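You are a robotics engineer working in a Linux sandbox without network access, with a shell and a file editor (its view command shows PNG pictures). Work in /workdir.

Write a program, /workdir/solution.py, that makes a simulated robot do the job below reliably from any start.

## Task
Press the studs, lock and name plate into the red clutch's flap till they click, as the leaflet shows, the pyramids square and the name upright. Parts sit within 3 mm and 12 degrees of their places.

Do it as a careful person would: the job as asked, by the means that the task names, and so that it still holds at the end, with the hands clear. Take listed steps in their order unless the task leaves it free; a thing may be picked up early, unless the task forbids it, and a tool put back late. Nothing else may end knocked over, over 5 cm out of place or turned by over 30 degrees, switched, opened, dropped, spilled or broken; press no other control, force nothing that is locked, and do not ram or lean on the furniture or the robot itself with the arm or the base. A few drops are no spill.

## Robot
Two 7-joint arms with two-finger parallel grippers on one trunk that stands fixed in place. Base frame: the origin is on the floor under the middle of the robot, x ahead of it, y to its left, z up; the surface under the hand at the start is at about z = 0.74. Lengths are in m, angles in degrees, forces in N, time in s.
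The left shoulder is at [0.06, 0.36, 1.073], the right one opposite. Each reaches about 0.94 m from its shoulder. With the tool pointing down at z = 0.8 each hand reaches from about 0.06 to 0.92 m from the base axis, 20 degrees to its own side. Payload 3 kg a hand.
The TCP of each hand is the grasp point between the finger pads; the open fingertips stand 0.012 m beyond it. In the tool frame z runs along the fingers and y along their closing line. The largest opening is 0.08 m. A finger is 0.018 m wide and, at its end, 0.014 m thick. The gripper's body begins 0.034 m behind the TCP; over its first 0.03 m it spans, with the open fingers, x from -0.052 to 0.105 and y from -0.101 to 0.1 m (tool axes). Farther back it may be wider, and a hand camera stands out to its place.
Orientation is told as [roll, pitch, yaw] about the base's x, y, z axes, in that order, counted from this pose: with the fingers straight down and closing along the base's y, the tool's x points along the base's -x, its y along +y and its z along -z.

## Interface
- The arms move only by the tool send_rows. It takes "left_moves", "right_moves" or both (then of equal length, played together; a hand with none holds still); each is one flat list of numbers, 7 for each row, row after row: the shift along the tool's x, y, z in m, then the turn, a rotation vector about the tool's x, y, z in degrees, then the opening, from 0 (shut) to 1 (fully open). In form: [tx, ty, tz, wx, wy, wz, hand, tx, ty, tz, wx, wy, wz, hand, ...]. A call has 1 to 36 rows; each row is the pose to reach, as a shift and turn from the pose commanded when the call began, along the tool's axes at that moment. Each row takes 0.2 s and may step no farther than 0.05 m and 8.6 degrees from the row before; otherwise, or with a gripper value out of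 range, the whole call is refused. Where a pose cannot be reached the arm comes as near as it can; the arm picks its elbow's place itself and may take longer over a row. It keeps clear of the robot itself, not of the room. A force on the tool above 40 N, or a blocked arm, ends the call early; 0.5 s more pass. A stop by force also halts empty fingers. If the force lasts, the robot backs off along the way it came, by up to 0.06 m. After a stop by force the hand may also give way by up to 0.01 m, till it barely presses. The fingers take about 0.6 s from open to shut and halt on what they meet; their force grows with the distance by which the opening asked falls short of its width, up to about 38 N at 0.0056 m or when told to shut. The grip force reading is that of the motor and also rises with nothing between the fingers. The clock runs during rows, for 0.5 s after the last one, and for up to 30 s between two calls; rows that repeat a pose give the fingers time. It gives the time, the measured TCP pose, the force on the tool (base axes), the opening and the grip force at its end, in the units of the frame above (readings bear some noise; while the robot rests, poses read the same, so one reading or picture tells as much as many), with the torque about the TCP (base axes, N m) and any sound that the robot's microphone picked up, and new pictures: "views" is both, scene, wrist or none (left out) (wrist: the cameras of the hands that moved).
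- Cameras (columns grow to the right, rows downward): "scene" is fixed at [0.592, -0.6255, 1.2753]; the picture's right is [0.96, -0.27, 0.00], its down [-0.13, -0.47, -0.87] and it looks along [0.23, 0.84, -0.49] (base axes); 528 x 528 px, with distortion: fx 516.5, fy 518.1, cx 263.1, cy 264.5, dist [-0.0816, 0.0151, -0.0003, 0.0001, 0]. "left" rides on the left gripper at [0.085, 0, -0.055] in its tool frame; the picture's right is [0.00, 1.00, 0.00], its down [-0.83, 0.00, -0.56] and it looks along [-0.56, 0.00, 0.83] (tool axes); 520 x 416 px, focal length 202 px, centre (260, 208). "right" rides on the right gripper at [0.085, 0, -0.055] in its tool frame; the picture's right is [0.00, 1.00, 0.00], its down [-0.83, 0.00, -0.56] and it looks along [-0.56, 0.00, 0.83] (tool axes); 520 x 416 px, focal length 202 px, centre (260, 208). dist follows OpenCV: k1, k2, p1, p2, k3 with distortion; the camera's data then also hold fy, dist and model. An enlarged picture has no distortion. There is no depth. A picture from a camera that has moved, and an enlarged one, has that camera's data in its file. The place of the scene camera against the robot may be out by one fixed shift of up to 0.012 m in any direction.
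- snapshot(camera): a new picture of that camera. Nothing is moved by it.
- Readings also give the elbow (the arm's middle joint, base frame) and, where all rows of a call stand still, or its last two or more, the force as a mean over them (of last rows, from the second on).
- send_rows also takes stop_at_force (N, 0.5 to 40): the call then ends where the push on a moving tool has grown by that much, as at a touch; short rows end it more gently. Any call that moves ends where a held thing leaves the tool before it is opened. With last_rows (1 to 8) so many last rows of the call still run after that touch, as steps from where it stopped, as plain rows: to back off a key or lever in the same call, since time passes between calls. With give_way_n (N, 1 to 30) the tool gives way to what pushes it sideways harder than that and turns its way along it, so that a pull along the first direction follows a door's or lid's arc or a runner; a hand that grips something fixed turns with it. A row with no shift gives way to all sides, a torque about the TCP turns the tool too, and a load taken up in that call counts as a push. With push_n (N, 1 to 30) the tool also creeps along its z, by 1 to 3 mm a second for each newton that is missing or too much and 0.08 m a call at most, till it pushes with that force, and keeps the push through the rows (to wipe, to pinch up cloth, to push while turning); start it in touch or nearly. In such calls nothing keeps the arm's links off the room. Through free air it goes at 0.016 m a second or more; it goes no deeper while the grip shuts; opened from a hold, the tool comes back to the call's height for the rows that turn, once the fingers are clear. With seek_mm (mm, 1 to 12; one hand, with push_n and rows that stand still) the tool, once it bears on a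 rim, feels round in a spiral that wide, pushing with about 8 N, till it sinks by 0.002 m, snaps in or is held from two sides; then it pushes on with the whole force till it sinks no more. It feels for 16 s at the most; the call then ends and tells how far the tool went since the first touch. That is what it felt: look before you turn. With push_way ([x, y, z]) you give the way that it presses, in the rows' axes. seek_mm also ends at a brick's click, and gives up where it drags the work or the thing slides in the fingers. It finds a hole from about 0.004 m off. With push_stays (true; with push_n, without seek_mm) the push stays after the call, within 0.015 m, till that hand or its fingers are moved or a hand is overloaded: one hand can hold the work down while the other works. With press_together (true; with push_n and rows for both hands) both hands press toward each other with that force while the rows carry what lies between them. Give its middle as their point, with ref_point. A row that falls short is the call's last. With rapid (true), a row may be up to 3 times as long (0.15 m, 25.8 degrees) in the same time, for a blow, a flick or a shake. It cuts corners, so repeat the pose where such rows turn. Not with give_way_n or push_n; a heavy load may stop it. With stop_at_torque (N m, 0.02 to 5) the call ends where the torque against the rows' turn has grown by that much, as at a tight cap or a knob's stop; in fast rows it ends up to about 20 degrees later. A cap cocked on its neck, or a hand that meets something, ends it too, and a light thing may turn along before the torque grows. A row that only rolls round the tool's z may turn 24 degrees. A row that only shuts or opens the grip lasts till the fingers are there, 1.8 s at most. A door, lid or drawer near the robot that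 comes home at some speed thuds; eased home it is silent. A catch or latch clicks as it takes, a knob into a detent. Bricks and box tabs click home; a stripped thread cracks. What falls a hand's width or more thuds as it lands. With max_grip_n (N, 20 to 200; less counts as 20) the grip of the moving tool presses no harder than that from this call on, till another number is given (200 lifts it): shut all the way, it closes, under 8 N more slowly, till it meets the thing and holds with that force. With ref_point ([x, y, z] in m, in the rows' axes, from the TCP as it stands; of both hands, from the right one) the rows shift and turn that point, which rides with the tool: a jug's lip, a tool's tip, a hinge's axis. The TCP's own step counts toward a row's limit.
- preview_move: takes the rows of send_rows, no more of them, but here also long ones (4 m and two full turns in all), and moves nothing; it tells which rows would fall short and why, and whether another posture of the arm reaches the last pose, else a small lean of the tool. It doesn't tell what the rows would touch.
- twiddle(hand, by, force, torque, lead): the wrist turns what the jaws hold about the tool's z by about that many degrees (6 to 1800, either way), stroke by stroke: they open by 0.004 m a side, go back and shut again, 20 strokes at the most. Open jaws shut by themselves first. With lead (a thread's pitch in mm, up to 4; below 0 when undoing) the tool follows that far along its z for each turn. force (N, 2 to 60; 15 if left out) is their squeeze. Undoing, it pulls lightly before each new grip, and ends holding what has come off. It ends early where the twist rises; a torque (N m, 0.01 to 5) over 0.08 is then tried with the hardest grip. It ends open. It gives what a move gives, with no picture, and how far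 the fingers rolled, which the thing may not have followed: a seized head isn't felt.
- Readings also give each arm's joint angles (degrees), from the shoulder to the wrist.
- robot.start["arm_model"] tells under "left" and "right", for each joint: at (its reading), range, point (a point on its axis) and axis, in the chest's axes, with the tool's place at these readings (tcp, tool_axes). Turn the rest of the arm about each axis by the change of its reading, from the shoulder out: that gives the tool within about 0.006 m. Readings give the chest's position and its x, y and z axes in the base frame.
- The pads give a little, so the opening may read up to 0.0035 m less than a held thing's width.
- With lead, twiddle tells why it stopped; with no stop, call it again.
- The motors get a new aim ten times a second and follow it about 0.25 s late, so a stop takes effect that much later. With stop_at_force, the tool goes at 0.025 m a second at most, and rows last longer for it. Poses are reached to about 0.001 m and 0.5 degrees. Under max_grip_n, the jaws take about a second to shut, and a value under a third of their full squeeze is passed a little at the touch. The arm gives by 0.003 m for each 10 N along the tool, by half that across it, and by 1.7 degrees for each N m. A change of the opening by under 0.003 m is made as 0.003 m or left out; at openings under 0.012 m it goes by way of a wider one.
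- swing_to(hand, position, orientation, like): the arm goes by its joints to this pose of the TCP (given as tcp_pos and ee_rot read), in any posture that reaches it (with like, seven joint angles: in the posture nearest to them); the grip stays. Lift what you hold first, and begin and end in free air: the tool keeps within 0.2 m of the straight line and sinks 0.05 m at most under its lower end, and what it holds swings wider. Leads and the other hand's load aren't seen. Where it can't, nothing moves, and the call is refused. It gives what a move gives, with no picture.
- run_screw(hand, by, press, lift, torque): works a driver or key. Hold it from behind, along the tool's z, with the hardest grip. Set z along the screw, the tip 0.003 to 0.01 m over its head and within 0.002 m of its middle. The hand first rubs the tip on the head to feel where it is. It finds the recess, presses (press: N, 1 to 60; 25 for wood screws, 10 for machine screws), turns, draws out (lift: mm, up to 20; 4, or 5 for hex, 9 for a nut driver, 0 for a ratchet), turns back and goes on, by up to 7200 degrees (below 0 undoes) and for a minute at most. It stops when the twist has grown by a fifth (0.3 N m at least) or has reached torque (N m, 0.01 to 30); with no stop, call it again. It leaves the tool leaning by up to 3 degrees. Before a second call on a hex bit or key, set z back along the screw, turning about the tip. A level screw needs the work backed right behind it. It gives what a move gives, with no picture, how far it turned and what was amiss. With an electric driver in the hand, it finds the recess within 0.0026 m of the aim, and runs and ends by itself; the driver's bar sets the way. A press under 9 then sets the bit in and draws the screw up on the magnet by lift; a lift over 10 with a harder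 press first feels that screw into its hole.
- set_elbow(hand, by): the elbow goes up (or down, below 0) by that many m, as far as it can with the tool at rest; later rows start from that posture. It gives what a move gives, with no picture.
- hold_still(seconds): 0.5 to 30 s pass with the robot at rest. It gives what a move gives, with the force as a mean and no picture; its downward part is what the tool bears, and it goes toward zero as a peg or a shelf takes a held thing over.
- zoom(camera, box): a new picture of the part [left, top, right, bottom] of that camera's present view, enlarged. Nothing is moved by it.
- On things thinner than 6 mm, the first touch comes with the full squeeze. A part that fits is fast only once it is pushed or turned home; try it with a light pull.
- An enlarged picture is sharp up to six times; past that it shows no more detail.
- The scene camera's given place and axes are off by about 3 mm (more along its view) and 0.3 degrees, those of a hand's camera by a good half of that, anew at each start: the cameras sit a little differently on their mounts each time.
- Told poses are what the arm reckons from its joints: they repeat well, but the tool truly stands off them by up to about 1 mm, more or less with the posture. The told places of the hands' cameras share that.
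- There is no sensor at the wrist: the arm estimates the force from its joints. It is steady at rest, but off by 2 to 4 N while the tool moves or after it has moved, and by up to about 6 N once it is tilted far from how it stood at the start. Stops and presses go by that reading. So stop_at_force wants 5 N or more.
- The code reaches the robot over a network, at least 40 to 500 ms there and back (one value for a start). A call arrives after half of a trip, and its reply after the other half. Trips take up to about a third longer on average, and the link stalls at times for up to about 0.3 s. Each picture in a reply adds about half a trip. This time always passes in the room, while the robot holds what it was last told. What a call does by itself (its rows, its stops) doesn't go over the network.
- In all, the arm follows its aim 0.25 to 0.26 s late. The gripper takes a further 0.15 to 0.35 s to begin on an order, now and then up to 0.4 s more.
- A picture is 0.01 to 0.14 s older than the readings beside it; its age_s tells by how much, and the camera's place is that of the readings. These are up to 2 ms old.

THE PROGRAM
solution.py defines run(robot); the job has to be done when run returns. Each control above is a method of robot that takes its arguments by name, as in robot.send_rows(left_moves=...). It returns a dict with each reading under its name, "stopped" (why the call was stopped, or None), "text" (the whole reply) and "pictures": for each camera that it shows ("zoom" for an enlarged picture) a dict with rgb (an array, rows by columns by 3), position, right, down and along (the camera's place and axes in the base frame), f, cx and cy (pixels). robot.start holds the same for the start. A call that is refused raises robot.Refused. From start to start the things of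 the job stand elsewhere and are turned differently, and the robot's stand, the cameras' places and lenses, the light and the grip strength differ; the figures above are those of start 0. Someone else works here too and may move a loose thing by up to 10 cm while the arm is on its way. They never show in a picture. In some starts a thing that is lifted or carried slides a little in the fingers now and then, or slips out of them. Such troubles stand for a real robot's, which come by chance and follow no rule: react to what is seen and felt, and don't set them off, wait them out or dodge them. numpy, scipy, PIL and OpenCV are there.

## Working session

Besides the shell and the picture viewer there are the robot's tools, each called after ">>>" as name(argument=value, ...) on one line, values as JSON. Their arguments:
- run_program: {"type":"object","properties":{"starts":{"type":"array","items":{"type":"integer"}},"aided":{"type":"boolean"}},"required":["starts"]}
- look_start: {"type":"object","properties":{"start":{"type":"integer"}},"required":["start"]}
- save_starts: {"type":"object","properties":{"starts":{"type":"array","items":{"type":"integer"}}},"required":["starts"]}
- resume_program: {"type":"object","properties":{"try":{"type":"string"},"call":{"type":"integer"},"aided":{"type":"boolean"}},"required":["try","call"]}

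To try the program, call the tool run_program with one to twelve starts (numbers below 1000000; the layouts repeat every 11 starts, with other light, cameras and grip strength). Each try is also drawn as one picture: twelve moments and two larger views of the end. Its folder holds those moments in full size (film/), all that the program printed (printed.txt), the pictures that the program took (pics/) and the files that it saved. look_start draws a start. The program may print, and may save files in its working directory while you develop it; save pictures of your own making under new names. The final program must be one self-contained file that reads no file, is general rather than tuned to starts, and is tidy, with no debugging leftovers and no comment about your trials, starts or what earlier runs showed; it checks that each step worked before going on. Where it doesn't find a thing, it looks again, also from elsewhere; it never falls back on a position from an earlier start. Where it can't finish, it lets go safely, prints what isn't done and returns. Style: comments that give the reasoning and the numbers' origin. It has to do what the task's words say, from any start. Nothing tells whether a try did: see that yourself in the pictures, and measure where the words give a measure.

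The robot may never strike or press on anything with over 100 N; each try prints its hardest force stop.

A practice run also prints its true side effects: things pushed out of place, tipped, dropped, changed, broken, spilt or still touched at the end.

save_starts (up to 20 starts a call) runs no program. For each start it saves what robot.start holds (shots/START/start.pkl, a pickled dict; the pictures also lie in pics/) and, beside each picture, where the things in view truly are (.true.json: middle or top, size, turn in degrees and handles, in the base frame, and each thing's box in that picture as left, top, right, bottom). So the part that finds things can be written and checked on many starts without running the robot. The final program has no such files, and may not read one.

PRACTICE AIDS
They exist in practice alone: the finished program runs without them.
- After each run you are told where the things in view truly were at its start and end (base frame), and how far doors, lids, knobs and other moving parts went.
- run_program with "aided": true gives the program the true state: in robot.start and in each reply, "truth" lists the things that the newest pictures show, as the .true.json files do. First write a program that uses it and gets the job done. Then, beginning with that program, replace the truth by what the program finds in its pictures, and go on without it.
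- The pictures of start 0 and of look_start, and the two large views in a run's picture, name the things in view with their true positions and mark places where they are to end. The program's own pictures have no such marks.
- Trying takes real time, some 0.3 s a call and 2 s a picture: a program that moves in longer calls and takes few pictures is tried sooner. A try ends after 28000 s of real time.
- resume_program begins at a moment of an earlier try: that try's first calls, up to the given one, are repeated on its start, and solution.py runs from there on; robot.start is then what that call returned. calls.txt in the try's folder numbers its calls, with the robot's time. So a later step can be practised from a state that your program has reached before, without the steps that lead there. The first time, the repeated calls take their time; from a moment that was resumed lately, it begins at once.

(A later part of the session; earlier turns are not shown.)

```bash
cd /workdir && cat p1_kit.py p2_vision.py
```

```text
"""Press the studs, the lock and the name plate into the flap of the red clutch.

The board lies at the edge of the arms' reach, so the hands work leaning forward, turned half
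round: that puts each hand camera on the far side, looking almost straight down on the work.
A part that gets lost is searched for, turned upright on the table if need be, and fitted.
Units are m, degrees and N, in the base frame unless told otherwise.
"""
import itertools
from dataclasses import dataclass
from functools import cache

import cv2
import numpy as np
from scipy.ndimage import map_coordinates
from scipy.optimize import least_squares, minimize
from scipy.spatial import ConvexHull
from scipy.spatial.transform import Rotation

# --------------------------------------------------------------------------------- geometry

MM = 0.001
ROOM = 1.2 * MM     # the least clearance of a planned pose: about the arm's error
UP = np.array([0.0, 0.0, 1.0])


class Trouble(Exception):
    """A step did not work out."""


def turn(axis, degrees):
    return Rotation.from_euler(axis, degrees, degrees=True).as_matrix()


def spin(vector):
    return Rotation.from_rotvec(vector, degrees=True).as_matrix()


def spin_of(R):
    return Rotation.from_matrix(R).as_rotvec(degrees=True)


def wrap(degrees, period=360.0):
    return (degrees + period / 2) % period - period / 2


def toward(heading):
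    return np.array([np.cos(np.radians(heading)), np.sin(np.radians(heading)), 0])


def bearing(vector):
    return np.degrees(np.arctan2(vector[1], vector[0]))


def angle(a, b):
    """Between two unit vectors."""
    return np.degrees(np.arccos(np.clip(a @ b, -1, 1)))


def apart(a, b):
    """Distance in plan."""
    return np.hypot(a[0] - b[0], a[1] - b[1])


def grid(*axes):
    return np.array(list(itertools.product(*axes)), float)


def slab(half_x, half_y, radius, z, count=16):
    """Points round a level rectangle with rounded corners (a circle, if they meet). From mm."""
    a = (np.arange(count) + 0.5) * 2 * np.pi / count
    x = np.sign(np.cos(a)) * (half_x - radius) + radius * np.cos(a)
    y = np.sign(np.sin(a)) * (half_y - radius) + radius * np.sin(a)
    return np.column_stack([x, y, np.full(count, z)]) * MM


def ring(radius, z, count=16):
    return slab(radius, radius, radius, z, count)


@dataclass(eq=False)
class Pose:
    p: np.ndarray
    R: np.ndarray

    def __call__(self, points):
        return np.asarray(points, float) @ self.R.T + self.p

    def __mul__(self, other):
        return Pose(self(other.p), self.R @ other.R)

    def inverse(self):
        return Pose(-self.R.T @ self.p, self.R.T)

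    def moved(self, shift):
        return Pose(self.p + shift, self.R)

    @property
    def yaw(self):
        return bearing(self.R[:, 1]) - 90


def level(point, yaw=0.0):
    return Pose(np.array(point, float), turn("z", yaw))


class Solid:
    """The convex hull of some rings of points. Its edges are cut into pieces of 1.5 mm, each
    with its middle, its length as a vector, and the normals of the two faces that meet there."""

    def __init__(self, *rings):
        hull = ConvexHull(np.vstack(rings))
        self.points, self.faces, self.planes = hull.points, hull.simplices, hull.equations
        self.normals, pieces = hull.equations[:, :3], []
        for face, neighbours in enumerate(hull.neighbors):
            for corner, other in enumerate(neighbours):
                if face < other and angle(self.normals[face], self.normals[other]) > 1:
                    a, b = self.points[np.delete(self.faces[face], corner)]
                    count = int(np.ceil(np.linalg.norm(b - a) / (1.5 * MM)))
                    step = (b - a) / count
                    pieces += [(a + step * (k + 0.5), step, *self.normals[[face, other]]) for k in range(count)]
        self.middles, self.lengths, self.one_side, self.other_side = np.array(pieces).transpose(1, 0, 2)

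    def shown(self, eye):
        """The pieces that make an outline or a crease of over 30 degrees, seen from this way."""
        one, other = self.one_side @ eye > 0, self.other_side @ eye > 0
        return np.flatnonzero((one != other) | one & ((self.one_side * self.other_side).sum(1) < 0.87))

    def hides(self, points, eye):
        """Whether the line from each point toward the eye runs through the solid."""
        rate = self.normals @ eye + 1e-9
        meets = -(points @ self.normals.T + self.planes[:, 3]) / rate
        return meets[:, rate > 0].min(1) > np.maximum(meets[:, rate < 0].max(1), 0.2 * MM)


@dataclass(eq=False)
class Block:
    """Something in the way: a rounded rectangle at the height of its top, and all below it."""
    top: Pose
    half: tuple
    corner: float = 0.0

    def beside(self, points):
        outside = np.abs(self.top.inverse()(points)[..., :2]) - self.half + self.corner
        return np.maximum(np.linalg.norm(np.maximum(outside, 0), axis=-1) - self.corner, 0)

    def above(self, points):
        return np.maximum(points[..., 2] - self.top.p[2], 0)


def clearance(points, blocks):
    """The least distance from the blocks. Heights are known by touch and so about three times
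    better than places in plan: a gap above a block counts that much more."""
    return min(np.hypot(block.beside(points), 3 * block.above(points)).min() for block in blocks)


def shortfall(points, blocks, room):
    """How far the points have to rise to be so far from the blocks, as `clearance` counts."""
    return max(np.where(block.beside(points) < room, block.top.p[2] + ROOM / 3 - points[..., 2], 0).max()
               for block in blocks).clip(0)


def buried(points, blocks):
    return np.any([block.beside(points) + block.above(points) == 0 for block in blocks], axis=0)


# ---------------------------------------------------------------------------------- the kit
# Sizes are measured from close pictures. A part's frame has its origin in the middle of its
# underside, z up, y along its length and x toward the top of the lettering. The flap's frame
# lies on the flap, in the middle of the holes, with x toward the hinge.

PIN = 6 * MM              # length of the pins
SHOULDER = 5 * MM         # every part has upright sides this high, which is where it is gripped
CORE = SHOULDER / 2 * UP  # the point between those sides
LYING = 7 * MM            # how high that point is, to within 5 mm, however a part lies
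HOLE = 4.2 * MM           # width of the flap's holes
CLUTCH = (0.120, 0.200)   # the clutch in plan
FLAP_OVER_RAIL = 26.5 * MM
FLAP_OVER_TABLE = 51 * MM
TABLE = 0.74              # from the robot's description; only the first look relies on it

# What stands about, in the flap's frame: middle of the top, then half sizes, in mm.
BOARD = [(-9, 0, 0, 60, 100),                                                   # the clutch
         *[(x, y, -26.5, 15, 15) for x in (-63, 47) for y in (-94, 94)],        # its corner blocks
         (-23, 235, -26.5, 5, 85), (-23, -235, -26.5, 5, 85),                   # the near rails
         (57, 225, -26.5, 5, 62), (57, -232, -26.5, 5, 74),                     # the far rails
         (32, 0, -39, 120, 380), (0, 0, -51, 1000, 1000)]                       # mat and table


class Kind:
    def __init__(self, name, colour, half, corner, repeat, press, places, body, pins=(0,)):
        self.name, self.colour = name, colour
        self.half, self.corner = np.array(half) * MM, corner * MM       # its plan
        self.repeat = repeat        # the smallest turn after which it looks the same; 0 if round
        self.press = press          # the force that snaps it home, with a margin
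        self.places = np.array(places) * MM                             # where the leaflet has it
        self.pins = [Solid(np.vstack([ring(1.5, 0), ring(1.5, -4), ring(0.8, -6)]) + [0, y * MM, 0]) for y in pins]
        self.holes = [np.array([0, y * MM, 0]) for y in pins]
        self.solids = self.pins + body
        self.points = np.vstack([solid.points for solid in self.solids])
        self.height = self.points[:, 2].max()
        self.rest = np.degrees(np.arctan(PIN / (self.half[0] - 0.8 * MM)))   # its tilt on pin and rim


def square(half, z):
    return grid((-half, half), (-half, half), [z]) * MM


# The leaflet's steps 2 to 6, in its order. Studs snap at about 15 N, two pins at about 25 N.
CONE = Kind("cone stud", "black", (7, 7), 7, 0, 22, grid([0], (63.5, 0, -63.5), [0]),
            [Solid(ring(7, 0), ring(7, 5), ring(1.6, 13))])
NAME = Kind("name plate", "gold", (8, 26), 2, 360, 30, [(31, 0, 0)],
            [Solid(slab(8, 26, 2, 0), slab(8, 26, 2, 5))], pins=(-14, 14))
LOCK = Kind("turn lock", "gold", (12, 21), 5, 180, 30, [(-31, 0, 0)],
            [Solid(slab(12, 21, 5, 0), slab(12, 21, 5, 5)), Solid(slab(2.5, 10.5, 1, 8), slab(2.5, 10.5, 1, 17))],
            pins=(-14, 14))
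DOME = Kind("dome stud", "silver", (7.5, 7.5), 7.5, 0, 22, grid((31, -31), (47, -47), [0]),
            [Solid(ring(7.5, 0), *[ring(7.5 * np.cos(a), 5 + 6 * np.sin(a)) for a in np.linspace(0, 1.5, 7)])])
PYRAMID = Kind("pyramid stud", "gold", (7, 7), 0, 90, 22, grid((31, -31), (80, -80), [0]),
               [Solid(square(7, 0), square(7, 5), square(1.2, 11))])
STEPS = [CONE, NAME, LOCK, DOME, PYRAMID]
HOLES = np.array([place + hole for kind in STEPS for place in kind.places for hole in kind.holes])


@dataclass(eq=False)
class Part:
    kind: Kind
    pose: Pose
    stray: bool = False     # it lies about, and not in a known hole
    stuck: bool = False     # the fingers can't get at it
    home: bool = False

    @property
    def block(self):
        return Block(self.pose.moved((self.kind.height + MM) * UP), self.kind.half, self.kind.corner)


@dataclass(eq=False)
class Place:
    kind: Kind
    on_flap: Pose
    part: Part = None
    presses: int = 0


# ----------------------------------------------------------------------------------- seeing

# Edges of the fingers' camera side (tool frame, mm; y from the pad's face), measured in close
# pictures: finger, then the two ends as (y, z). The brighter side is on the right of each as
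# the picture shows it.
FINGER_EDGES = [(-1, (9.8, 9.1), (9.8, -4.8)), (1, (9.5, -4.8), (9.6, 9.4)),
                (-1, (14.8, -4.9), (14.8, 8.8)), (1, (14.5, 7.9), (14.6, -4.8)),
                (-1, (14.4, 9.8), (10.3, 9.9)), (1, (10.0, 10.1), (13.9, 10.2)),
                (-1, (8.0, -5.3), (1.0, -5.3)), (1, (0.8, -5.2), (7.8, -5.2))]
FINGER_SIDE = 8.8


def finger_blocks(opening):
    """Corners of boxes round the fingers' ends and shanks, in the tool's frame."""
    boxes = [((-9, 9), (0, 14.8), (-5.5, 11)), ((-10.5, 10.5), (8, 28), (-40, -5))]
    return [grid(*box) * [MM, side * MM, MM] + [0, side * opening / 2, 0] for side in (-1, 1) for box in boxes]


def climb(score, spans, counts):
    """The arguments within about +-spans that score best: a grid, then a simplex search."""
    spans = np.array(spans, float)
    best = max(grid(*[np.linspace(-1, 1, n) if n > 1 else [0] for n in counts]), key=lambda x: score(x * spans))
    simplex = best + np.vstack([np.zeros(len(spans)), np.diag(1.0 / np.array(counts))])
    found = minimize(lambda x: -score(x * spans), best, method="Nelder-Mead",
                     bounds=[(-1.6, 2.1)] * len(spans),
                     options={"initial_simplex": simplex, "xatol": 0.01, "fatol": np.inf})
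    return found.x * spans, -found.fun


def disc(width):
    return cv2.getStructuringElement(cv2.MORPH_ELLIPSE, (int(width) | 1,) * 2)


def blobs(mask):
    """The outlines of a mask's connected pieces."""
    return cv2.findContours(mask.astype(np.uint8), cv2.RETR_EXTERNAL, cv2.CHAIN_APPROX_NONE)[0]


class Picture:
    """A hand camera's picture, with the tool's pose and the camera's pose on the tool."""

    def __init__(self, shot, tool, mount, opening):
        self.rgb = cv2.GaussianBlur(shot["rgb"].astype(np.float32), (0, 0), 0.8)
        self.f, self.centre = shot["f"], np.array([shot["cx"], shot["cy"]])
        self.tool, self.camera, self.opening = tool, tool * mount, opening
        self.clear = np.ones(self.rgb.shape[:2], np.float32)    # 0 where the hand hides the scene
        body = grid((-0.03, 0.02), (-0.1, 0.1), (-0.036, -0.04))
        for block in finger_blocks(opening) + [body]:
            corners = self.project(tool(block)).round().astype(np.int32)
            cv2.fillConvexPoly(self.clear, cv2.convexHull(corners), 0)
        self.clear = cv2.erode(self.clear, disc(2 * MM * self.scale(tool.p)))

    def project(self, points):
        q = (points - self.camera.p) @ self.camera.R
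        return self.centre + self.f * q[..., :2] / q[..., 2:]

    def scale(self, point):
        """Pixels a metre at a point."""
        return self.f / ((point - self.camera.p) @ self.camera.R[:, 2])

    def on_level(self, pixels, z):
        q = (np.asarray(pixels, float) - self.centre) / self.f
        rays = np.concatenate([q, np.ones_like(q[..., :1])], -1) @ self.camera.R.T
        return self.camera.p + rays * (z - self.camera.p[2]) / rays[..., 2:]

    @staticmethod
    def sample(image, pixels):
        return map_coordinates(image, [pixels[..., 1] - 0.5, pixels[..., 0] - 0.5], order=1)

    def shows(self, points):
        return self.sample(self.clear, self.project(np.atleast_2d(points))) > 0.99

    def mask(self, colour):
        """Ratios of the channels, which hold in any light. The leather has over three times more
        red than green. Gold has a third as much blue as green, even where it mirrors the mat or
        the leather, and the wooden rails have two thirds; where gold mirrors a lamp it is paler,
        but far brighter and yellower than wood. Black is dark and, unlike a shadow on the mat,
        has no colour but a trace of the leather's."""
        r, g, b = self.rgb.transpose(2, 0, 1) + 4
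        most, least = self.rgb.max(2) + 4, self.rgb.min(2) + 4
        usual = np.median(most)
        glare = (g > 2 * usual) & (r > g) & (g / b > 1.25 * (r / g) ** 2)
        found = {"red": r > 2.2 * g,
                 "gold": (g > 2.1 * b) & (r > g) & (r < 1.9 * g) & (g > 0.3 * usual) | glare,
                 "golden": (g > 1.9 * b) | glare,
                 "black": (most < 0.45 * usual) & (least > 0.67 * most) | (r > g) & (r < 0.22 * usual),
                 "silver": (least > 0.75 * most) & (least > 0.8 * usual)}[colour]
        return (found & (self.clear > 0)).astype(np.uint8)


def camera_shift(picture):
    """How far the camera sits from its told place on the tool, from its view of the fingers.
    The jaws' opening is the yardstick for the distance."""
    grey = np.sqrt(picture.rgb.mean(2))
    edges = np.array([np.linspace([FINGER_SIDE, side * a[0], a[1]], [FINGER_SIDE, side * b[0], b[1]], 12)
                      * MM + [0, side * picture.opening / 2, 0] for side, a, b in FINGER_EDGES])
    ends = picture.project(picture.tool(edges[:, [0, -1]]))
    along = ends[:, 1] - ends[:, 0]
    right = (along[:, ::-1] * [-1, 1] / np.linalg.norm(along, axis=1)[:, None])[:, None]
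< truncated lines 344-361 >
...middle, (a, b), slant = cv2.minAreaRect(plan)
            best = area, level([*middle, z], wrap(slant + 90 * (a > b), 180))
    return best


def find_holes(picture, z):
    """Pixels of the dark round spots of a hole's size that have leather all round them."""
    red = picture.rgb[..., 0]
    width = HOLE * picture.scale(np.array([*picture.tool.p[:2], z]))
    leather = cv2.morphologyEx(red, cv2.MORPH_CLOSE, np.ones((int(2.2 * width) | 1,) * 2))
    around, found = picture.mask("red").astype(np.float32), []
    for blob in blobs(red < 0.55 * leather):
        moments = cv2.moments(blob)
        if moments["m00"] < 4:
            continue
        pixel = np.array([moments["m10"], moments["m01"]]) / moments["m00"] + 0.5
        point = picture.on_level(pixel, z)
        reach = np.linalg.norm(picture.on_level(blob[:, 0] + 0.5, z) - point, axis=1)
        if (0.3 * HOLE < reach.mean() < 0.65 * HOLE and reach.std() < 0.15 * reach.mean()
                and picture.sample(around, picture.project(point + ring(3.5, 0))).mean() > 0.8):
            found.append(pixel)
    return np.array(found).reshape(-1, 2)


def fit_flap(picture, guess, leeway):
    """The flap's pose from the holes in view, and the indices of those holes.

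    The holes are 28 mm or more apart, so each seen hole is tried as each hole near it and the
    shift that explains the most wins. What few holes leave open stays as guessed."""
    pixels = find_holes(picture, guess.p[2])
    if not len(pixels):
        return guess, []
    offsets = picture.on_level(pixels, guess.p[2])[:, None] - guess(HOLES)[None]
    shifts = [s for s in offsets.reshape(-1, 3) if np.linalg.norm(s) < leeway]
    if not shifts:
        return guess, []

    def misses(shift):
        return np.linalg.norm(offsets - shift, axis=2)

    shift = min(shifts, key=lambda s: np.minimum(misses(s).min(1), 9 * MM).sum() + 0.1 * np.linalg.norm(s))
    index, good = misses(shift).argmin(1), misses(shift).min(1) < 9 * MM

    def posed(x):
        return level(guess.p + x[:3] * MM, guess.yaw + x[3])

    def errors(x):
        seen = picture.project(posed(x)(HOLES[index[good]])) - pixels[good]
        return np.r_[seen.ravel() / picture.scale(guess.p) / MM, 0.05 * x[2], 0.1 * x[3]]

    x = least_squares(errors, np.r_[shift / MM, 0], loss="soft_l1", f_scale=0.5).x
    return posed(x), list(index[good])


GRAIN = 0.3 * MM    # a Sight's pixel
SLACK = 24          # grains by which a Sight lets a part lie off its middle
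PRESENT = 0.27      # a part that is there fits by 0.4 to 3; an empty spot by less than 0.1

# A polished face shows the part's own colour only if it mirrors the room, and not the table.
# For each colour: its mask; the least upward part of a mirrored ray that brings the colour out;
# how surely the colour is due outside the part, on the other faces and on those; and the weight
# of colour against edges.
LOOKS = {"black": ("black", -1.0, (0, 0.6, 0.6), 0.1),
         "gold": ("golden", -0.3, (0, 0.6, 1.0), 0.1),
         "silver": ("silver", 0.3, (0, 0.03, 0.3), 0.05)}


class Sight:
    """A picture's small square round a part, which tells how well a pose of the part fits it."""

    def __init__(self, picture, kind, point, blocks=()):
        self.picture, self.kind = picture, kind
        self.size = int(2.6 * max(kind.half[1], 12 * MM) / GRAIN) + 2 * SLACK
        self.step = picture.scale(point) * GRAIN
        self.corner = picture.project(point) - self.step * self.size / 2
        pixels = self.corner + self.step * np.moveaxis(np.mgrid[:self.size, :self.size][::-1], 0, -1)
        seen = picture.sample(picture.clear, pixels)
        if blocks:
            rays = np.array([picture.on_level(pixels, point[2] + rise * MM) for rise in range(4, 46, 3)])
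            seen *= ~buried(rays, blocks).any(0)
        colour, self.mirrored, due, weight = LOOKS[kind.colour]
        self.due = np.float32(due)
        coloured = picture.sample(picture.mask(colour).astype(np.float32), pixels)
        if kind is NAME:    # close the lettering
            coloured = cv2.morphologyEx(coloured, cv2.MORPH_CLOSE, disc(2.5 * MM / GRAIN))
        # How much of an edge runs through each grain, for eight directions of its normal. Faint
        # edges count nearly as much as strong ones; specks and flat colour count against.
        tone = np.dstack([picture.sample(np.log(picture.rgb[..., k] + 8), pixels) for k in range(3)])
        down, right = np.gradient(cv2.GaussianBlur(tone, (0, 0), 1), axis=(0, 1))
        steps = np.array([np.linalg.norm(right * np.cos(a) + down * np.sin(a), axis=2)
                          for a in np.arange(8, dtype=np.float32) * np.pi / 8])
        steps /= steps + 0.06
        self.edges = (steps - 0.7 * np.roll(steps, 4, axis=0) - 0.2) * seen
        self.gains = [weight * coloured * seen, weight * (coloured - 1) * seen, 0.1 * (0.22 - steps.max(0)) * seen]
        self.rgb = np.exp(tone) - 8  # DEV

    def project(self, points):
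        return (self.picture.project(points) - self.corner) / self.step

    def fill(self, image, points, value):
        cv2.fillConvexPoly(image, cv2.convexHull((16 * self.project(points)).astype(np.int32)), value, shift=4)

    def areas(self, pose):
        """Images of where the colour may show, where it is due, and where the plain underside
        allows no edges: that is what tells a part on its head from an upright one."""
        faces, plain = np.zeros((2, self.size, self.size), np.uint8)
        ray = pose.p - self.picture.camera.p
        ray /= np.linalg.norm(ray)
        for solid in self.kind.solids:
            normals = solid.normals @ pose.R.T
            bright = (normals @ ray < 0) & (ray[2] - 2 * (normals @ ray) * normals[:, 2] > self.mirrored)
            self.fill(faces, pose(solid.points), 1)
            if bright.any():
                self.fill(faces, pose(solid.points[solid.faces[bright].ravel()]), 2)
        if ray @ pose.R[:, 2] > 0:
            self.fill(plain, pose(slab(*self.kind.half / MM - 1.5, max(self.kind.corner / MM - 1.5, 0), 0)), 1)
            for pin, hole in zip(self.kind.pins, self.kind.holes):
                self.fill(plain, pose(hole + (pin.points - hole) * [1.6, 1.6, 1.1]), 0)
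        return np.float32(faces > 0), self.due[faces], np.float32(plain)

    def lines(self, pose):
        """Direction, row, column and length of each piece of edge that the camera sees."""
        eye = pose.inverse()(self.picture.camera.p)
        eye /= np.linalg.norm(eye)
        ends = []
        for solid in self.kind.solids:
            pieces = solid.shown(eye)
            for other in self.kind.solids:
                if other is not solid:
                    pieces = pieces[~other.hides(solid.middles[pieces], eye)]
            ends.append([solid.middles[pieces], solid.middles[pieces] + solid.lengths[pieces]])
        middles, ahead = self.project(pose(np.hstack(ends)))
        along = (ahead - middles).T
        return (np.round(bearing(along) / 22.5) + 4) % 8, middles[:, 1], middles[:, 0], np.hypot(*along)

    def score(self, pose):
        *where, length = self.lines(pose)
        return (map_coordinates(self.edges, where, order=1) @ length
                + sum(np.vdot(gain, area) for gain, area in zip(self.gains, self.areas(pose))))

    def scores(self, pose, shifts):
        """The scores of a pose at many small shifts at once."""
        table = sum(cv2.matchTemplate(np.float32(gain), area[SLACK:-SLACK, SLACK:-SLACK], cv2.TM_CCORR)
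                    for gain, area in zip(self.gains, self.areas(pose)))
        *where, length = self.lines(pose)
        windows = np.lib.stride_tricks.sliding_window_view(self.edges, table.shape, (1, 2))
        way, row, column = np.round(where).astype(int)
        last = windows.shape[1] - 1
        table += np.tensordot(np.float32(length), windows[way, (row - SLACK).clip(0, last), (column - SLACK).clip(0, last)], 1)
        at = (self.project(pose.p + shifts) - self.project(pose.p)).round().astype(int).clip(-SLACK, SLACK)
        return table[at[:, 1] + SLACK, at[:, 0] + SLACK]


def fit_pose(sights, guesses, leeway, turns):
    """The pose that fits the sights best, and the fit for each grain of the part's outline.

    Each guess is tried at all shifts within the leeway along x, y and z. The best few that
    differ are then refined, turning by about so many degrees round the part's own axes."""
    shifts = grid(*[np.linspace(-most, most, 2 * round(most / (0.6 * MM)) + 1) for most in leeway])
    spans = np.r_[np.minimum(leeway, 0.7 * MM), turns]
    tried, seeds = [], []
    for guess in guesses:
        scores = sum(sight.scores(guess, shifts) for sight in sights)
        tried.append((scores.max(), guess.moved(shifts[scores.argmax()])))
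    for _, pose in sorted(tried, key=lambda pair: -pair[0]):
        if len(seeds) < 7 and all(angle(pose.R[:, 2], seed.R[:, 2]) > 22 for seed in seeds):
            seeds.append(pose)

    def refined(seed):
        def posed(free):
            x = np.zeros(6)
            x[spans > 0] = free
            return Pose(seed(CORE) + x[:3], seed.R @ spin(x[3:])) * Pose(-CORE, np.eye(3))

        free, score = climb(lambda free: sum(sight.score(posed(free)) for sight in sights),
                            spans[spans > 0], [1] * np.count_nonzero(spans))
        return posed(free), score / len(sights) / (8 * np.mean(sights[0].kind.half) / GRAIN)

    return max(map(refined, seeds), key=lambda pair: pair[1])


def fit_near(picture, kind, guess, leeway=4 * MM, yaw=10):
    """A part's pose at the guess's height and tilt, and its fit."""
    yaws = range(-yaw, yaw + 1, 5) if kind.repeat else [0]
    return fit_pose([Sight(picture, kind, guess(CORE))], [guess * level([0, 0, 0], a) for a in yaws],
                    (leeway, leeway, 0), (0, 0, 3 if kind.repeat else 0))


def fit_lying(pictures, kind, point, blocks):
    """A part's pose however it lies, from several sides, and its fit."""
    sights = [Sight(picture, kind, point, blocks) for picture in pictures]
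    guesses = [Pose(point, turn("yz", [tilt, yaw])) * Pose(-CORE, np.eye(3))
               for tilt in range(0, 181, 15) for yaw in range(0, 360, 12)]
    pose, fit = fit_pose(sights, guesses, [5 * MM] * 3, (8, 8, 8 if kind.repeat else 0))
    tilt = angle(pose.R[:, 2], UP)
    if tilt < 8:        # no part rests at a slight tilt
        pose = level(pose.p, pose.yaw)
    elif kind is DOME and abs(tilt - kind.rest) < 18:       # a dome shows its tilt poorly
        axis = np.cross(UP, pose.R[:, 2]) / np.sin(np.radians(tilt))
        pose = Pose(pose(CORE), spin(axis * (kind.rest - tilt)) @ pose.R) * Pose(-CORE, np.eye(3))
    if kind is NAME and not reads_upright(pictures[0], pose):
        pose = pose * level([0, 0, 0], 180)
    return pose, fit


def reads_upright(picture, pose):
    """Whether the name plate's lettering matches its pose better than the other way round."""
    x, y = np.meshgrid(np.linspace(4.2, -4.2, 24), np.linspace(23.8, -23.8, 144), indexing="ij")
    field = pose(np.stack([x * MM, y * MM, np.full(x.shape, SHOULDER)], -1))
    seen = -picture.sample(picture.rgb[..., 0], picture.project(field))
    text = cv2.putText(np.zeros((80, 480), np.uint8), "MORVESKO", (10, 65), cv2.FONT_HERSHEY_SIMPLEX, 2, 255, 7)
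    left, top, width, height = cv2.boundingRect(text)
    text = cv2.resize(text[top:top + height, left:left + width], x.shape[::-1]).astype(np.float32)
    text = cv2.GaussianBlur(text, (0, 0), 2.5)
    return ((seen - seen.mean()) * (text - text[::-1, ::-1])).sum() > 0


def find_parts(picture, z):
    """The upright parts whose undersides are at this height, told apart by colour and size."""
    found = []
    pixel = MM * picture.scale(picture.on_level(np.array(picture.clear.shape[::-1]) / 2, z))
    for colour in LOOKS:
        mask = cv2.morphologyEx(picture.mask(colour), cv2.MORPH_CLOSE, disc(2.5 * pixel))
        mask = cv2.drawContours(mask, blobs(mask), -1, 1, cv2.FILLED)
        for blob in blobs(cv2.morphologyEx(mask, cv2.MORPH_OPEN, disc(6 * pixel))):
            plan = picture.on_level(blob[:, 0] + 0.5, z + SHOULDER)[:, :2].astype(np.float32)
            middle, (a, b), slant = cv2.minAreaRect(plan)
            for kind in STEPS:
                sizes = np.sort([a, b]) - 2 * kind.half
                if kind.colour != colour or sizes.min() < -6 * MM or sizes.max() > 6 * MM:
                    continue
                yaw = wrap(slant + 90 * (a > b), min(kind.repeat, 180)) if kind.repeat else 0
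                pose, fit = fit_near(picture, kind, level([*middle, z], yaw), 5 * MM, 40 if kind is PYRAMID else 10)
                if kind is NAME and not reads_upright(picture, pose):
                    pose = level(pose.p, pose.yaw + 180)
                if fit > PRESENT and picture.shows(pose(kind.points)).all():
                    found.append(Part(kind, pose))
    return found


def unexplained(picture, kind, parts):
    """The mask of a kind's colour, without the known parts and a rim of 2 mm round them."""
    known = np.zeros(picture.clear.shape, np.uint8)
    for part in parts:
        if apart(part.pose.p, picture.camera.p) < 0.35:
            points = part.kind.points + 2 * MM * np.sign(part.kind.points - CORE)
            corners = picture.project(part.pose(points)).astype(np.int32)
            cv2.fillConvexPoly(known, cv2.convexHull(corners), 1)
    return picture.mask(kind.colour) * (1 - known)


def line_of_sight(picture, pixel):
    return picture.on_level(pixel, np.arange(TABLE + 0.08, TABLE - 0.02, -MM)[:, None])


def find_strays(picture, kind, parts, blocks):
    """Points where something of a kind's colour and size lies, other than the known parts."""
    pixel = MM * picture.scale(picture.on_level(np.array(picture.clear.shape[::-1]) / 2, TABLE))
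    mask, found = cv2.morphologyEx(unexplained(picture, kind, parts), cv2.MORPH_CLOSE, disc(2.5 * pixel)), []
    for blob in blobs(cv2.morphologyEx(mask, cv2.MORPH_OPEN, disc(5 * pixel))):
        ray = line_of_sight(picture, blob[:, 0].mean(0) + 0.5)
        point = ray[buried(ray - LYING * UP, blocks).argmax()]
        size = max(cv2.minAreaRect(blob)[1]) / picture.scale(point)
        if 0.4 * kind.half[1] < size < 2 * np.linalg.norm(kind.half) + 12 * MM:
            found.append(point)
    return found


def triangulate(pictures, kind, point, parts, blocks):
    """Where on the first picture's line of sight to a point the others see the kind's colour,
    no lower than a part can lie on the table, the mat or the clutch."""
    ray = line_of_sight(pictures[0], pictures[0].project(point))
    ray = ray[~buried(ray - LYING * UP, [block for block in blocks if min(block.half) > 0.05])]
    balls = ray[:, None] + grid(*[(-4 * MM, 0, 4 * MM)] * 3)
    votes = sum(picture.sample(np.float32(unexplained(picture, kind, parts)), picture.project(balls)).mean(1)
                for picture in pictures[1:])
    return ray[votes >= 0.9 * votes.max()].mean(0) if votes.any() else point
```

```bash
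cd /workdir && cat p3_arm.py p4_plan.py
```

```text
# ------------------------------------------------------------------------------------ hands

FULL = 0.08                             # the largest opening
TOE = np.array([-9 * MM, 0, 12 * MM])   # the pads' lowest corner when the hand leans
DOWN_VIEW = 34                          # at this lean the camera looks straight down
TOUCH = 5                               # the least force that the moving arm can tell


def lean(heading, tilt):
    """Tool axes with the fingers leaning toward the heading and the camera on that side."""
    return turn("z", heading) @ turn("y", -tilt) @ np.diag([1.0, -1.0, -1.0])


def steps_between(start, end, pace):
    """Poses of the rows from start to end: pace m and 8 degrees apart at the most."""
    change = start.inverse() * end
    swing = spin_of(change.R)
    count = int(np.ceil(max(1, np.linalg.norm(change.p) / pace, np.linalg.norm(swing) / 8)))
    return [start * Pose(change.p * k / count, spin(swing * k / count)) for k in range(1, count + 1)]


class Hand:
    """One arm. Rows count from the commanded pose, which no reading tells: `aim` tracks it."""

    def __init__(self, robot, name):
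        self.robot, self.name, self.side = robot, name, 1 if name == "left" else -1
        self.shoulder = np.add(robot.start["chest position"], robot.start["arm_model"][name]["point"][0])
        self.offset = np.zeros(3)       # what the told TCP lacks, as found by touch
        self.load = None                # the carried part's pose in the tool's frame
        self.clicked = False            # whether a click was heard since this was last cleared
        self.read(robot.start)
        self.aim, self.gap = self.tool, FULL
        self.lens = robot.start["pictures"][name]
        axes = np.column_stack([self.lens[axis] for axis in ("right", "down", "along")])
        self.mount = self.tool.inverse() * Pose(self.lens["position"], Rotation.from_matrix(axes).as_matrix())

    def read(self, reply):
        angles = Rotation.from_euler("xyz", reply[self.name + "_ee_rot"], degrees=True)
        self.tool = Pose(self.offset + reply[self.name + "_tcp_pos"], angles.as_matrix() @ np.diag([-1.0, 1.0, -1.0]))
        self.opening, self.joints = reply[self.name + "_opening"], reply[self.name + "_joint angles"]
        self.stopped = reply["stopped"]
        self.clicked |= any(line.startswith("heard") and ("snap" in line or "click" in line)
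                            for line in reply["text"].splitlines())

    def call(self, control, **arguments):
        try:
            return getattr(self.robot, control)(**arguments)
        except self.robot.Refused as refusal:
            raise Trouble(f"{control} was refused: {refusal}") from refusal

    def send(self, poses, **options):
        """Play rows through these poses; False if something stopped them."""
        for first in range(0, len(poses), 36):
            chunk, rows = poses[first:first + 36], []
            for pose in chunk:
                change = self.aim.inverse() * pose
                rows += [*change.p, *spin_of(change.R), self.gap / FULL]
            self.read(self.call("send_rows", **{self.name + "_moves": [float(v) for v in rows]}, **options))
            self.aim = self.tool if self.stopped else chunk[-1]
            if self.load and (self.opening < MM or "left the tool" in str(self.stopped)):
                self.load = None
                raise Trouble(f"the part slipped out of the {self.name} hand")
            if self.stopped:
                return False
        return True

    def at(self, pose):
        """Friction leaves the tool up to a millimetre and half a degree off; twice that is a miss."""
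        change = self.tool.inverse() * pose
        return np.linalg.norm(change.p) < 2 * MM and np.linalg.norm(spin_of(change.R)) < 1.5

    def glide(self, *poses, pace=0.04):
        """Through free air by way of the poses, and make sure of arriving."""
        for _ in range(3):
            rows = []
            for pose in poses:      # the arm lags by a row, so a repeated row keeps each corner
                rows += steps_between(rows[-1] if rows else self.aim, pose, pace) + [pose]
            if not self.send(rows):
                raise Trouble(f"the {self.name} hand was stopped: {self.stopped}")
            if self.at(self.aim):   # meet the reading halfway, so that `aim` cannot drift
                self.aim = Pose((self.aim.p + self.tool.p) / 2, spin(spin_of(self.tool.R @ self.aim.R.T) / 2) @ self.aim.R)
                return
            self.aim, poses = self.tool, poses[-1:]
        raise Trouble(f"the {self.name} hand does not get to {poses[0].p.round(3)}")

    def untwist(self):
        """Passing close to straight, the wrist may flip over: joint 5 goes half round, and then
        joint 6 runs into its stop. Rows can't undo that; a swing high over the table does."""
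        if abs(self.joints[4]) > 130:
            note("untwist", hand=self.name, q=self.joints)  # DEV
            self.send(steps_between(self.aim, Pose(np.r_[self.aim.p[:2], TABLE + 0.28], self.aim.R), 0.04))
            self.read(self.call("swing_to", hand=self.name, position=[0.62, 0.32 * self.side, TABLE + 0.28],
                                orientation=[0, 0, 180], like=[0, 0, 0, 120, 0, 50, -180]))
            self.aim = self.tool

    def travel(self, pose, height):
        """Up to this height if need be, across, and down to the pose. A large turn goes by way
        of an upright pose in easy reach, on the side on which the last joint has room."""
        self.untwist()
        start, end = (Pose(np.r_[each.p[:2], max(each.p[2], height)], each.R) for each in (self.aim, pose))
        way = [start] * int(self.aim.p[2] < height - MM)
        turns = [self.outward(start), self.outward(end)]
        if np.ptp(turns) > 100 or angle(start.R[:, 2], end.R[:, 2]) > 40:
            middle = (start.p + end.p) / 2
            heading = bearing(middle - self.shoulder)
            middle -= max(0, apart(middle, self.shoulder) - 0.65) * toward(heading)
            way += [Pose(middle + 0.03 * UP, lean(heading + self.side * np.mean(turns), 0))]
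        self.glide(*way, *[end] * int(pose.p[2] < height - MM), pose)

    def feel(self, pose, force, pace=2 * MM):
        """Slowly toward the pose; True if it met this force on the way."""
        return not self.send(steps_between(self.aim, pose, pace), stop_at_force=force)

    def grip(self, gap):
        self.gap = gap
        if not self.send([self.aim]):   # a stop also halts the fingers
            self.send([self.aim])

    def look(self, point=None, width=None):
        """A picture: the whole view, or enlarged to show this width round a point."""
        if width is None:
            shot = self.call("snapshot", camera=self.name)["pictures"][self.name]
        else:
            x, y, depth = (self.tool * self.mount).inverse()(point)
            size = np.array(self.lens["rgb"].shape[1::-1])
            half = size / 2 * min(1, self.lens["f"] * width / depth / size[0])
            middle = np.clip(self.lens["f"] * np.array([x, y]) / depth + [self.lens["cx"], self.lens["cy"]],
                             half, size - half)
            box = [float(v) for v in np.r_[middle - half, middle + half]]
            shot = self.call("zoom", camera=self.name, box=box)["pictures"]["zoom"]
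        return Picture(shot, self.tool, self.mount, self.opening)

    def calibrate(self):
        """The camera is up to 2 mm from where it is told to be: as much as a hole is wide."""
        shift, _ = camera_shift(self.look(self.tool.p, 0.13))
        self.mount = self.mount.moved(shift)

    def correct(self, shift):
        self.offset, self.tool, self.aim = self.offset + shift, self.tool.moved(shift), self.aim.moved(shift)

    def outward(self, pose):
        """How far the camera's side is turned from the arm's direction to the hand's own side."""
        heading = bearing(pose.R[:, 1]) + 90
        return wrap(self.side * (heading - bearing(pose.p - self.shoulder)) - 130) + 130

    def reaches(self, pose, most_outward=255):
        """From the arm's model. The wrist lies 0.207 m back along the tool and 0.088 m off its
        axis, and within 0.719 m of the shoulder, less a reserve for pressing. The last joint ends
        35 degrees inward. Near the robot, too much forward lean would make the wrist flip over."""
        along, out = pose.R[:, 2], pose.p - self.shoulder
        across = out - (out @ along) * along
        wrist = out - 0.207 * along - 0.088 * across / np.linalg.norm(across)
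        return (np.linalg.norm(wrist) < 0.711 and -35 <= self.outward(pose) <= most_outward
                and 90 - angle(along, toward(bearing(out))) < 6 + 75 * apart(pose.p, self.shoulder) + 65 * out[2])


# --------------------------------------------------------------------------------- planning

# More lean reaches farther, but leaves less of the pads on a part's 5 mm shoulder.
TILTS = (20, 23, 26, 29, 32)
# Over flat ground the hand leans back till its camera touches, and forward till its body does.
LEANS = (-32, -22, -11, 0, 10, 20, 30, 41, 52)
# Next to the clutch the jaws have to close along its wall; then the lean for reach is a roll.
ROLLS = (0, -12, 12, -22, 22)
# Opening beyond a part's width: where there is room, and to take or leave it between others.
WIDE, SNUG, NARROW = 8 * MM, 4.5 * MM, 3.5 * MM


@cache
def shoulder_grip(kind, heading, tilt):
    """The tool's pose in a part's frame. The pads' lowest corner stays 1.5 mm over the underside,
    and just behind the middle, so that they meet the shoulder and stay clear of the flap."""
    R = lean(heading, tilt)
    return Pose(1.5 * MM * UP - (len(kind.pins) + 1) * MM * toward(heading) - R @ TOE, R)


@cache
def hand_points(gap):
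    """Points on a finger's tip and shank, on the underside of the gripper's body, on its rear
    and on the camera, and their mirror images, in the tool's frame."""
    finger = np.vstack([grid(np.linspace(-9, 9, 7), np.linspace(0, 14.8, 5), (12, 6, 0)),
                        grid((-10.5, 0, 10.5), (8, 18, 28), (-12, -22, -32))]) + [0, gap / 2 / MM, 0]
    half = np.vstack([finger, grid((-30, -15, 0, 15, 30), np.linspace(0, 101, 13), [-34]),
                      grid([-52], (0, 10, 20, 30), [-46]), grid((55, 75, 95), (0, 12, 24), [-49])])
    return np.vstack([half, half * [1, -1, 1]]) * MM


@dataclass(eq=False)
class Leg:
    """One hand's carry of a part to a place, or to the table if it has none."""
    hand: Hand
    grip: Pose      # the tool in the part's frame
    width: float    # of the part between the pads
    play: float     # the opening beyond that on the way in
    heading: float  # of the tool at the end, from the place's yaw
    tilt: float     # of the tool at the end
    place: Place
    cost: float


class Planner:
    """Finds which hand takes which part where, and how it has to be held."""

    def __init__(self, job, kind):
        self.job, self.kind = job, kind
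        self.stances, self.leg = cache(self.stances), cache(self.leg)

    def seat(self, site):
        """The pose of a site, which is a part or a place, and whether that is on the flap."""
        pose = site.pose if isinstance(site, Part) else self.job.flap * site.on_flap
        return pose, pose.p[2] > self.job.flap.p[2] - 5 * MM

    def stances(self, site, hand, tilt):
        """{heading: cost} of the shoulder grips that work at a site."""
        kind, (seat, on_flap) = self.kind, self.seat(site)
        blocks, found = self.job.blocks(seat.p), {}
        points = hand_points(2 * kind.half[1] + (NARROW if on_flap else WIDE))
        most = 255 if isinstance(site, Part) and site.stray else 65
        for heading in range(-180, 180, {0: 5, 90: 90}.get(kind.repeat, 180)):
            tool = seat * shoulder_grip(kind, heading, tilt)
            if (angle(tool.R[:, 2], -UP) < LEANS[-1] and hand.reaches(tool, most)
                    and (room := clearance(tool(points), blocks)) > ROOM):
                found[heading] = (max(0, 4 - room / MM) + (1.6 * hand.outward(tool) / most) ** 2
                                  + max(0, angle(tool.R[:, 2], -UP) - TILTS[-1]) / 10)
        return found

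    def leg(self, start, place):
        """The best single carry, or None. It ends with the pins pointing straight down."""
        kind, options = self.kind, []
        for hand, tilt in itertools.product(self.job.hands, TILTS):
            takes, gives = self.stances(start, hand, tilt), self.stances(place, hand, tilt)
            options += [(6 + ((tilt - 20) / 3) ** 2 + takes[take] + gives[give], hand, tilt, take, give)
                        for take in takes for give in gives if not kind.repeat or (take - give) % kind.repeat == 0]
        if not options:
            return None
        cost, hand, tilt, take, give = min(options, key=lambda option: option[0])
        play = SNUG if self.seat(start)[1] else WIDE
        return Leg(hand, shoulder_grip(kind, take, tilt), 2 * kind.half[1], play, give, tilt, place, cost)

    def routes(self, part, place):
        """Straight there, or by way of free holes where the other hand takes the part over."""
        yield [self.leg(part, place)]
        for stop in self.job.places:
            if not stop.part and stop is not place and (stop.kind is part.kind or len(stop.kind.pins) == len(part.kind.pins) > 1):
                yield [self.leg(part, stop), self.leg(stop, place)]

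    def next_route(self):
        """(part, legs) for the hardest open place, while the easy ones can still serve as stops.
        A stray part comes first, and goes to the table if it can't be taken by its shoulder."""
        def cost(choice):
            return sum(leg.cost for leg in choice[1])

        loose = self.job.loose(self.kind)
        loose = [part for part in loose if part.stray] or loose
        best = []
        for place in self.job.open_places(self.kind):
            choices = [(part, legs) for part in loose if place.part in (None, part)
                       for legs in self.routes(part, place) if all(legs)]
            best += sorted(choices, key=cost)[:1]
        return max(best, key=cost) if best else (loose[0], [self.turn_over(loose[0])])

    def turn_over(self, part):
        """A carry to the table that rights a part: the hand grips it at one lean and lets go at
        another. The aim is 3 degrees beyond its resting tilt, for it tumbles if it lands pin first.
        The name plate has to lean away from its reader, or the hand would have to lean too far."""
        kind, blocks = self.kind, self.job.blocks(part.pose.p)
        ups = np.array([part.pose.R @ turn("yz", [-kind.rest - 3, yaw]) @ UP for yaw in range(0, 360, kind.repeat or 4)])
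        ends = np.arange(LEANS[0], LEANS[-1] + 1, 2)
        verticals = np.array([lean(0, end)[2] for end in ends])
        options = []
        for heading, tilt, roll in itertools.product(range(0, 360, 5), LEANS, ROLLS):
            R = lean(heading, tilt) @ turn("x", roll)
            closing = np.abs(part.pose.R.T @ R[:, 1])
            skew = np.degrees(np.arccos(min(1, closing[:2].max() if kind.repeat else np.hypot(*closing[:2]))))
            if angle(R[:, 2], -UP) < LEANS[-1] + 2:
                miss = np.degrees(np.arccos((ups @ R @ verticals.T).max(0).clip(-1, 1)))
                costs = np.minimum(miss, 15) / 5 + miss / 15 + abs(ends - tilt) / 80
                cost = costs.min() + skew / 4 + abs(roll) / 6 + self.job.chance.random() / 2
                options.append((cost, R, ends[costs.argmin()]))

        best = None
        for cost, R, end in sorted(options, key=lambda option: option[0]):
            if best and best.cost < cost + 2:
                break
            if not any(hand.reaches(Pose(part.pose(CORE) - 5 * MM * R[:, 2], R)) for hand in self.job.hands):
                continue
            for extra, grip, width, play in self.pinches(part, R, blocks):
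                # The fingers may meet the table first; the less the part then falls, the better.
                upward = lean(0, end)[2]
                fall = (grip.inverse()(kind.points) @ upward).min() - (hand_points(0.02) @ upward).min()
                for hand in self.job.hands:
                    total = cost + extra + max(0, fall / MM / 3) + 3 * apart(hand.shoulder, part.pose.p)
                    if (not best or total < best.cost) and hand.reaches(part.pose * grip):
                        best = Leg(hand, grip, width, play, 0, end, None, total)
        return best

    @staticmethod
    def pinches(part, R, blocks):
        """(cost, grip, width, play) of the ways to close on a part with these tool axes: each as
        deep as the things round it allow, with the part's CORE inside the pads' edges."""
        core = part.pose(CORE)
        across = (part.pose(part.kind.points) - core) @ R[:, 1]
        width = round(np.ptp(across), 4)
        for x, (play, room, cost) in itertools.product((0, -3, 3, -6, 6), ((WIDE, 3 * MM, 0), (SNUG, ROOM, 3))):
            tool = Pose(core - R @ [x * MM, -(across.max() + across.min()) / 2, TOE[2] - 4.5 * MM], R)
            tool = tool.moved(shortfall(tool(hand_points(width + play)), blocks, room) * UP)
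            inside = (np.abs(TOE) - np.abs(tool.inverse()(core)))[::2].min() / MM
            if inside > 0:
                yield cost + max(0, 3.5 - inside) ** 2 / 2, part.pose.inverse() * tool, width, play
```

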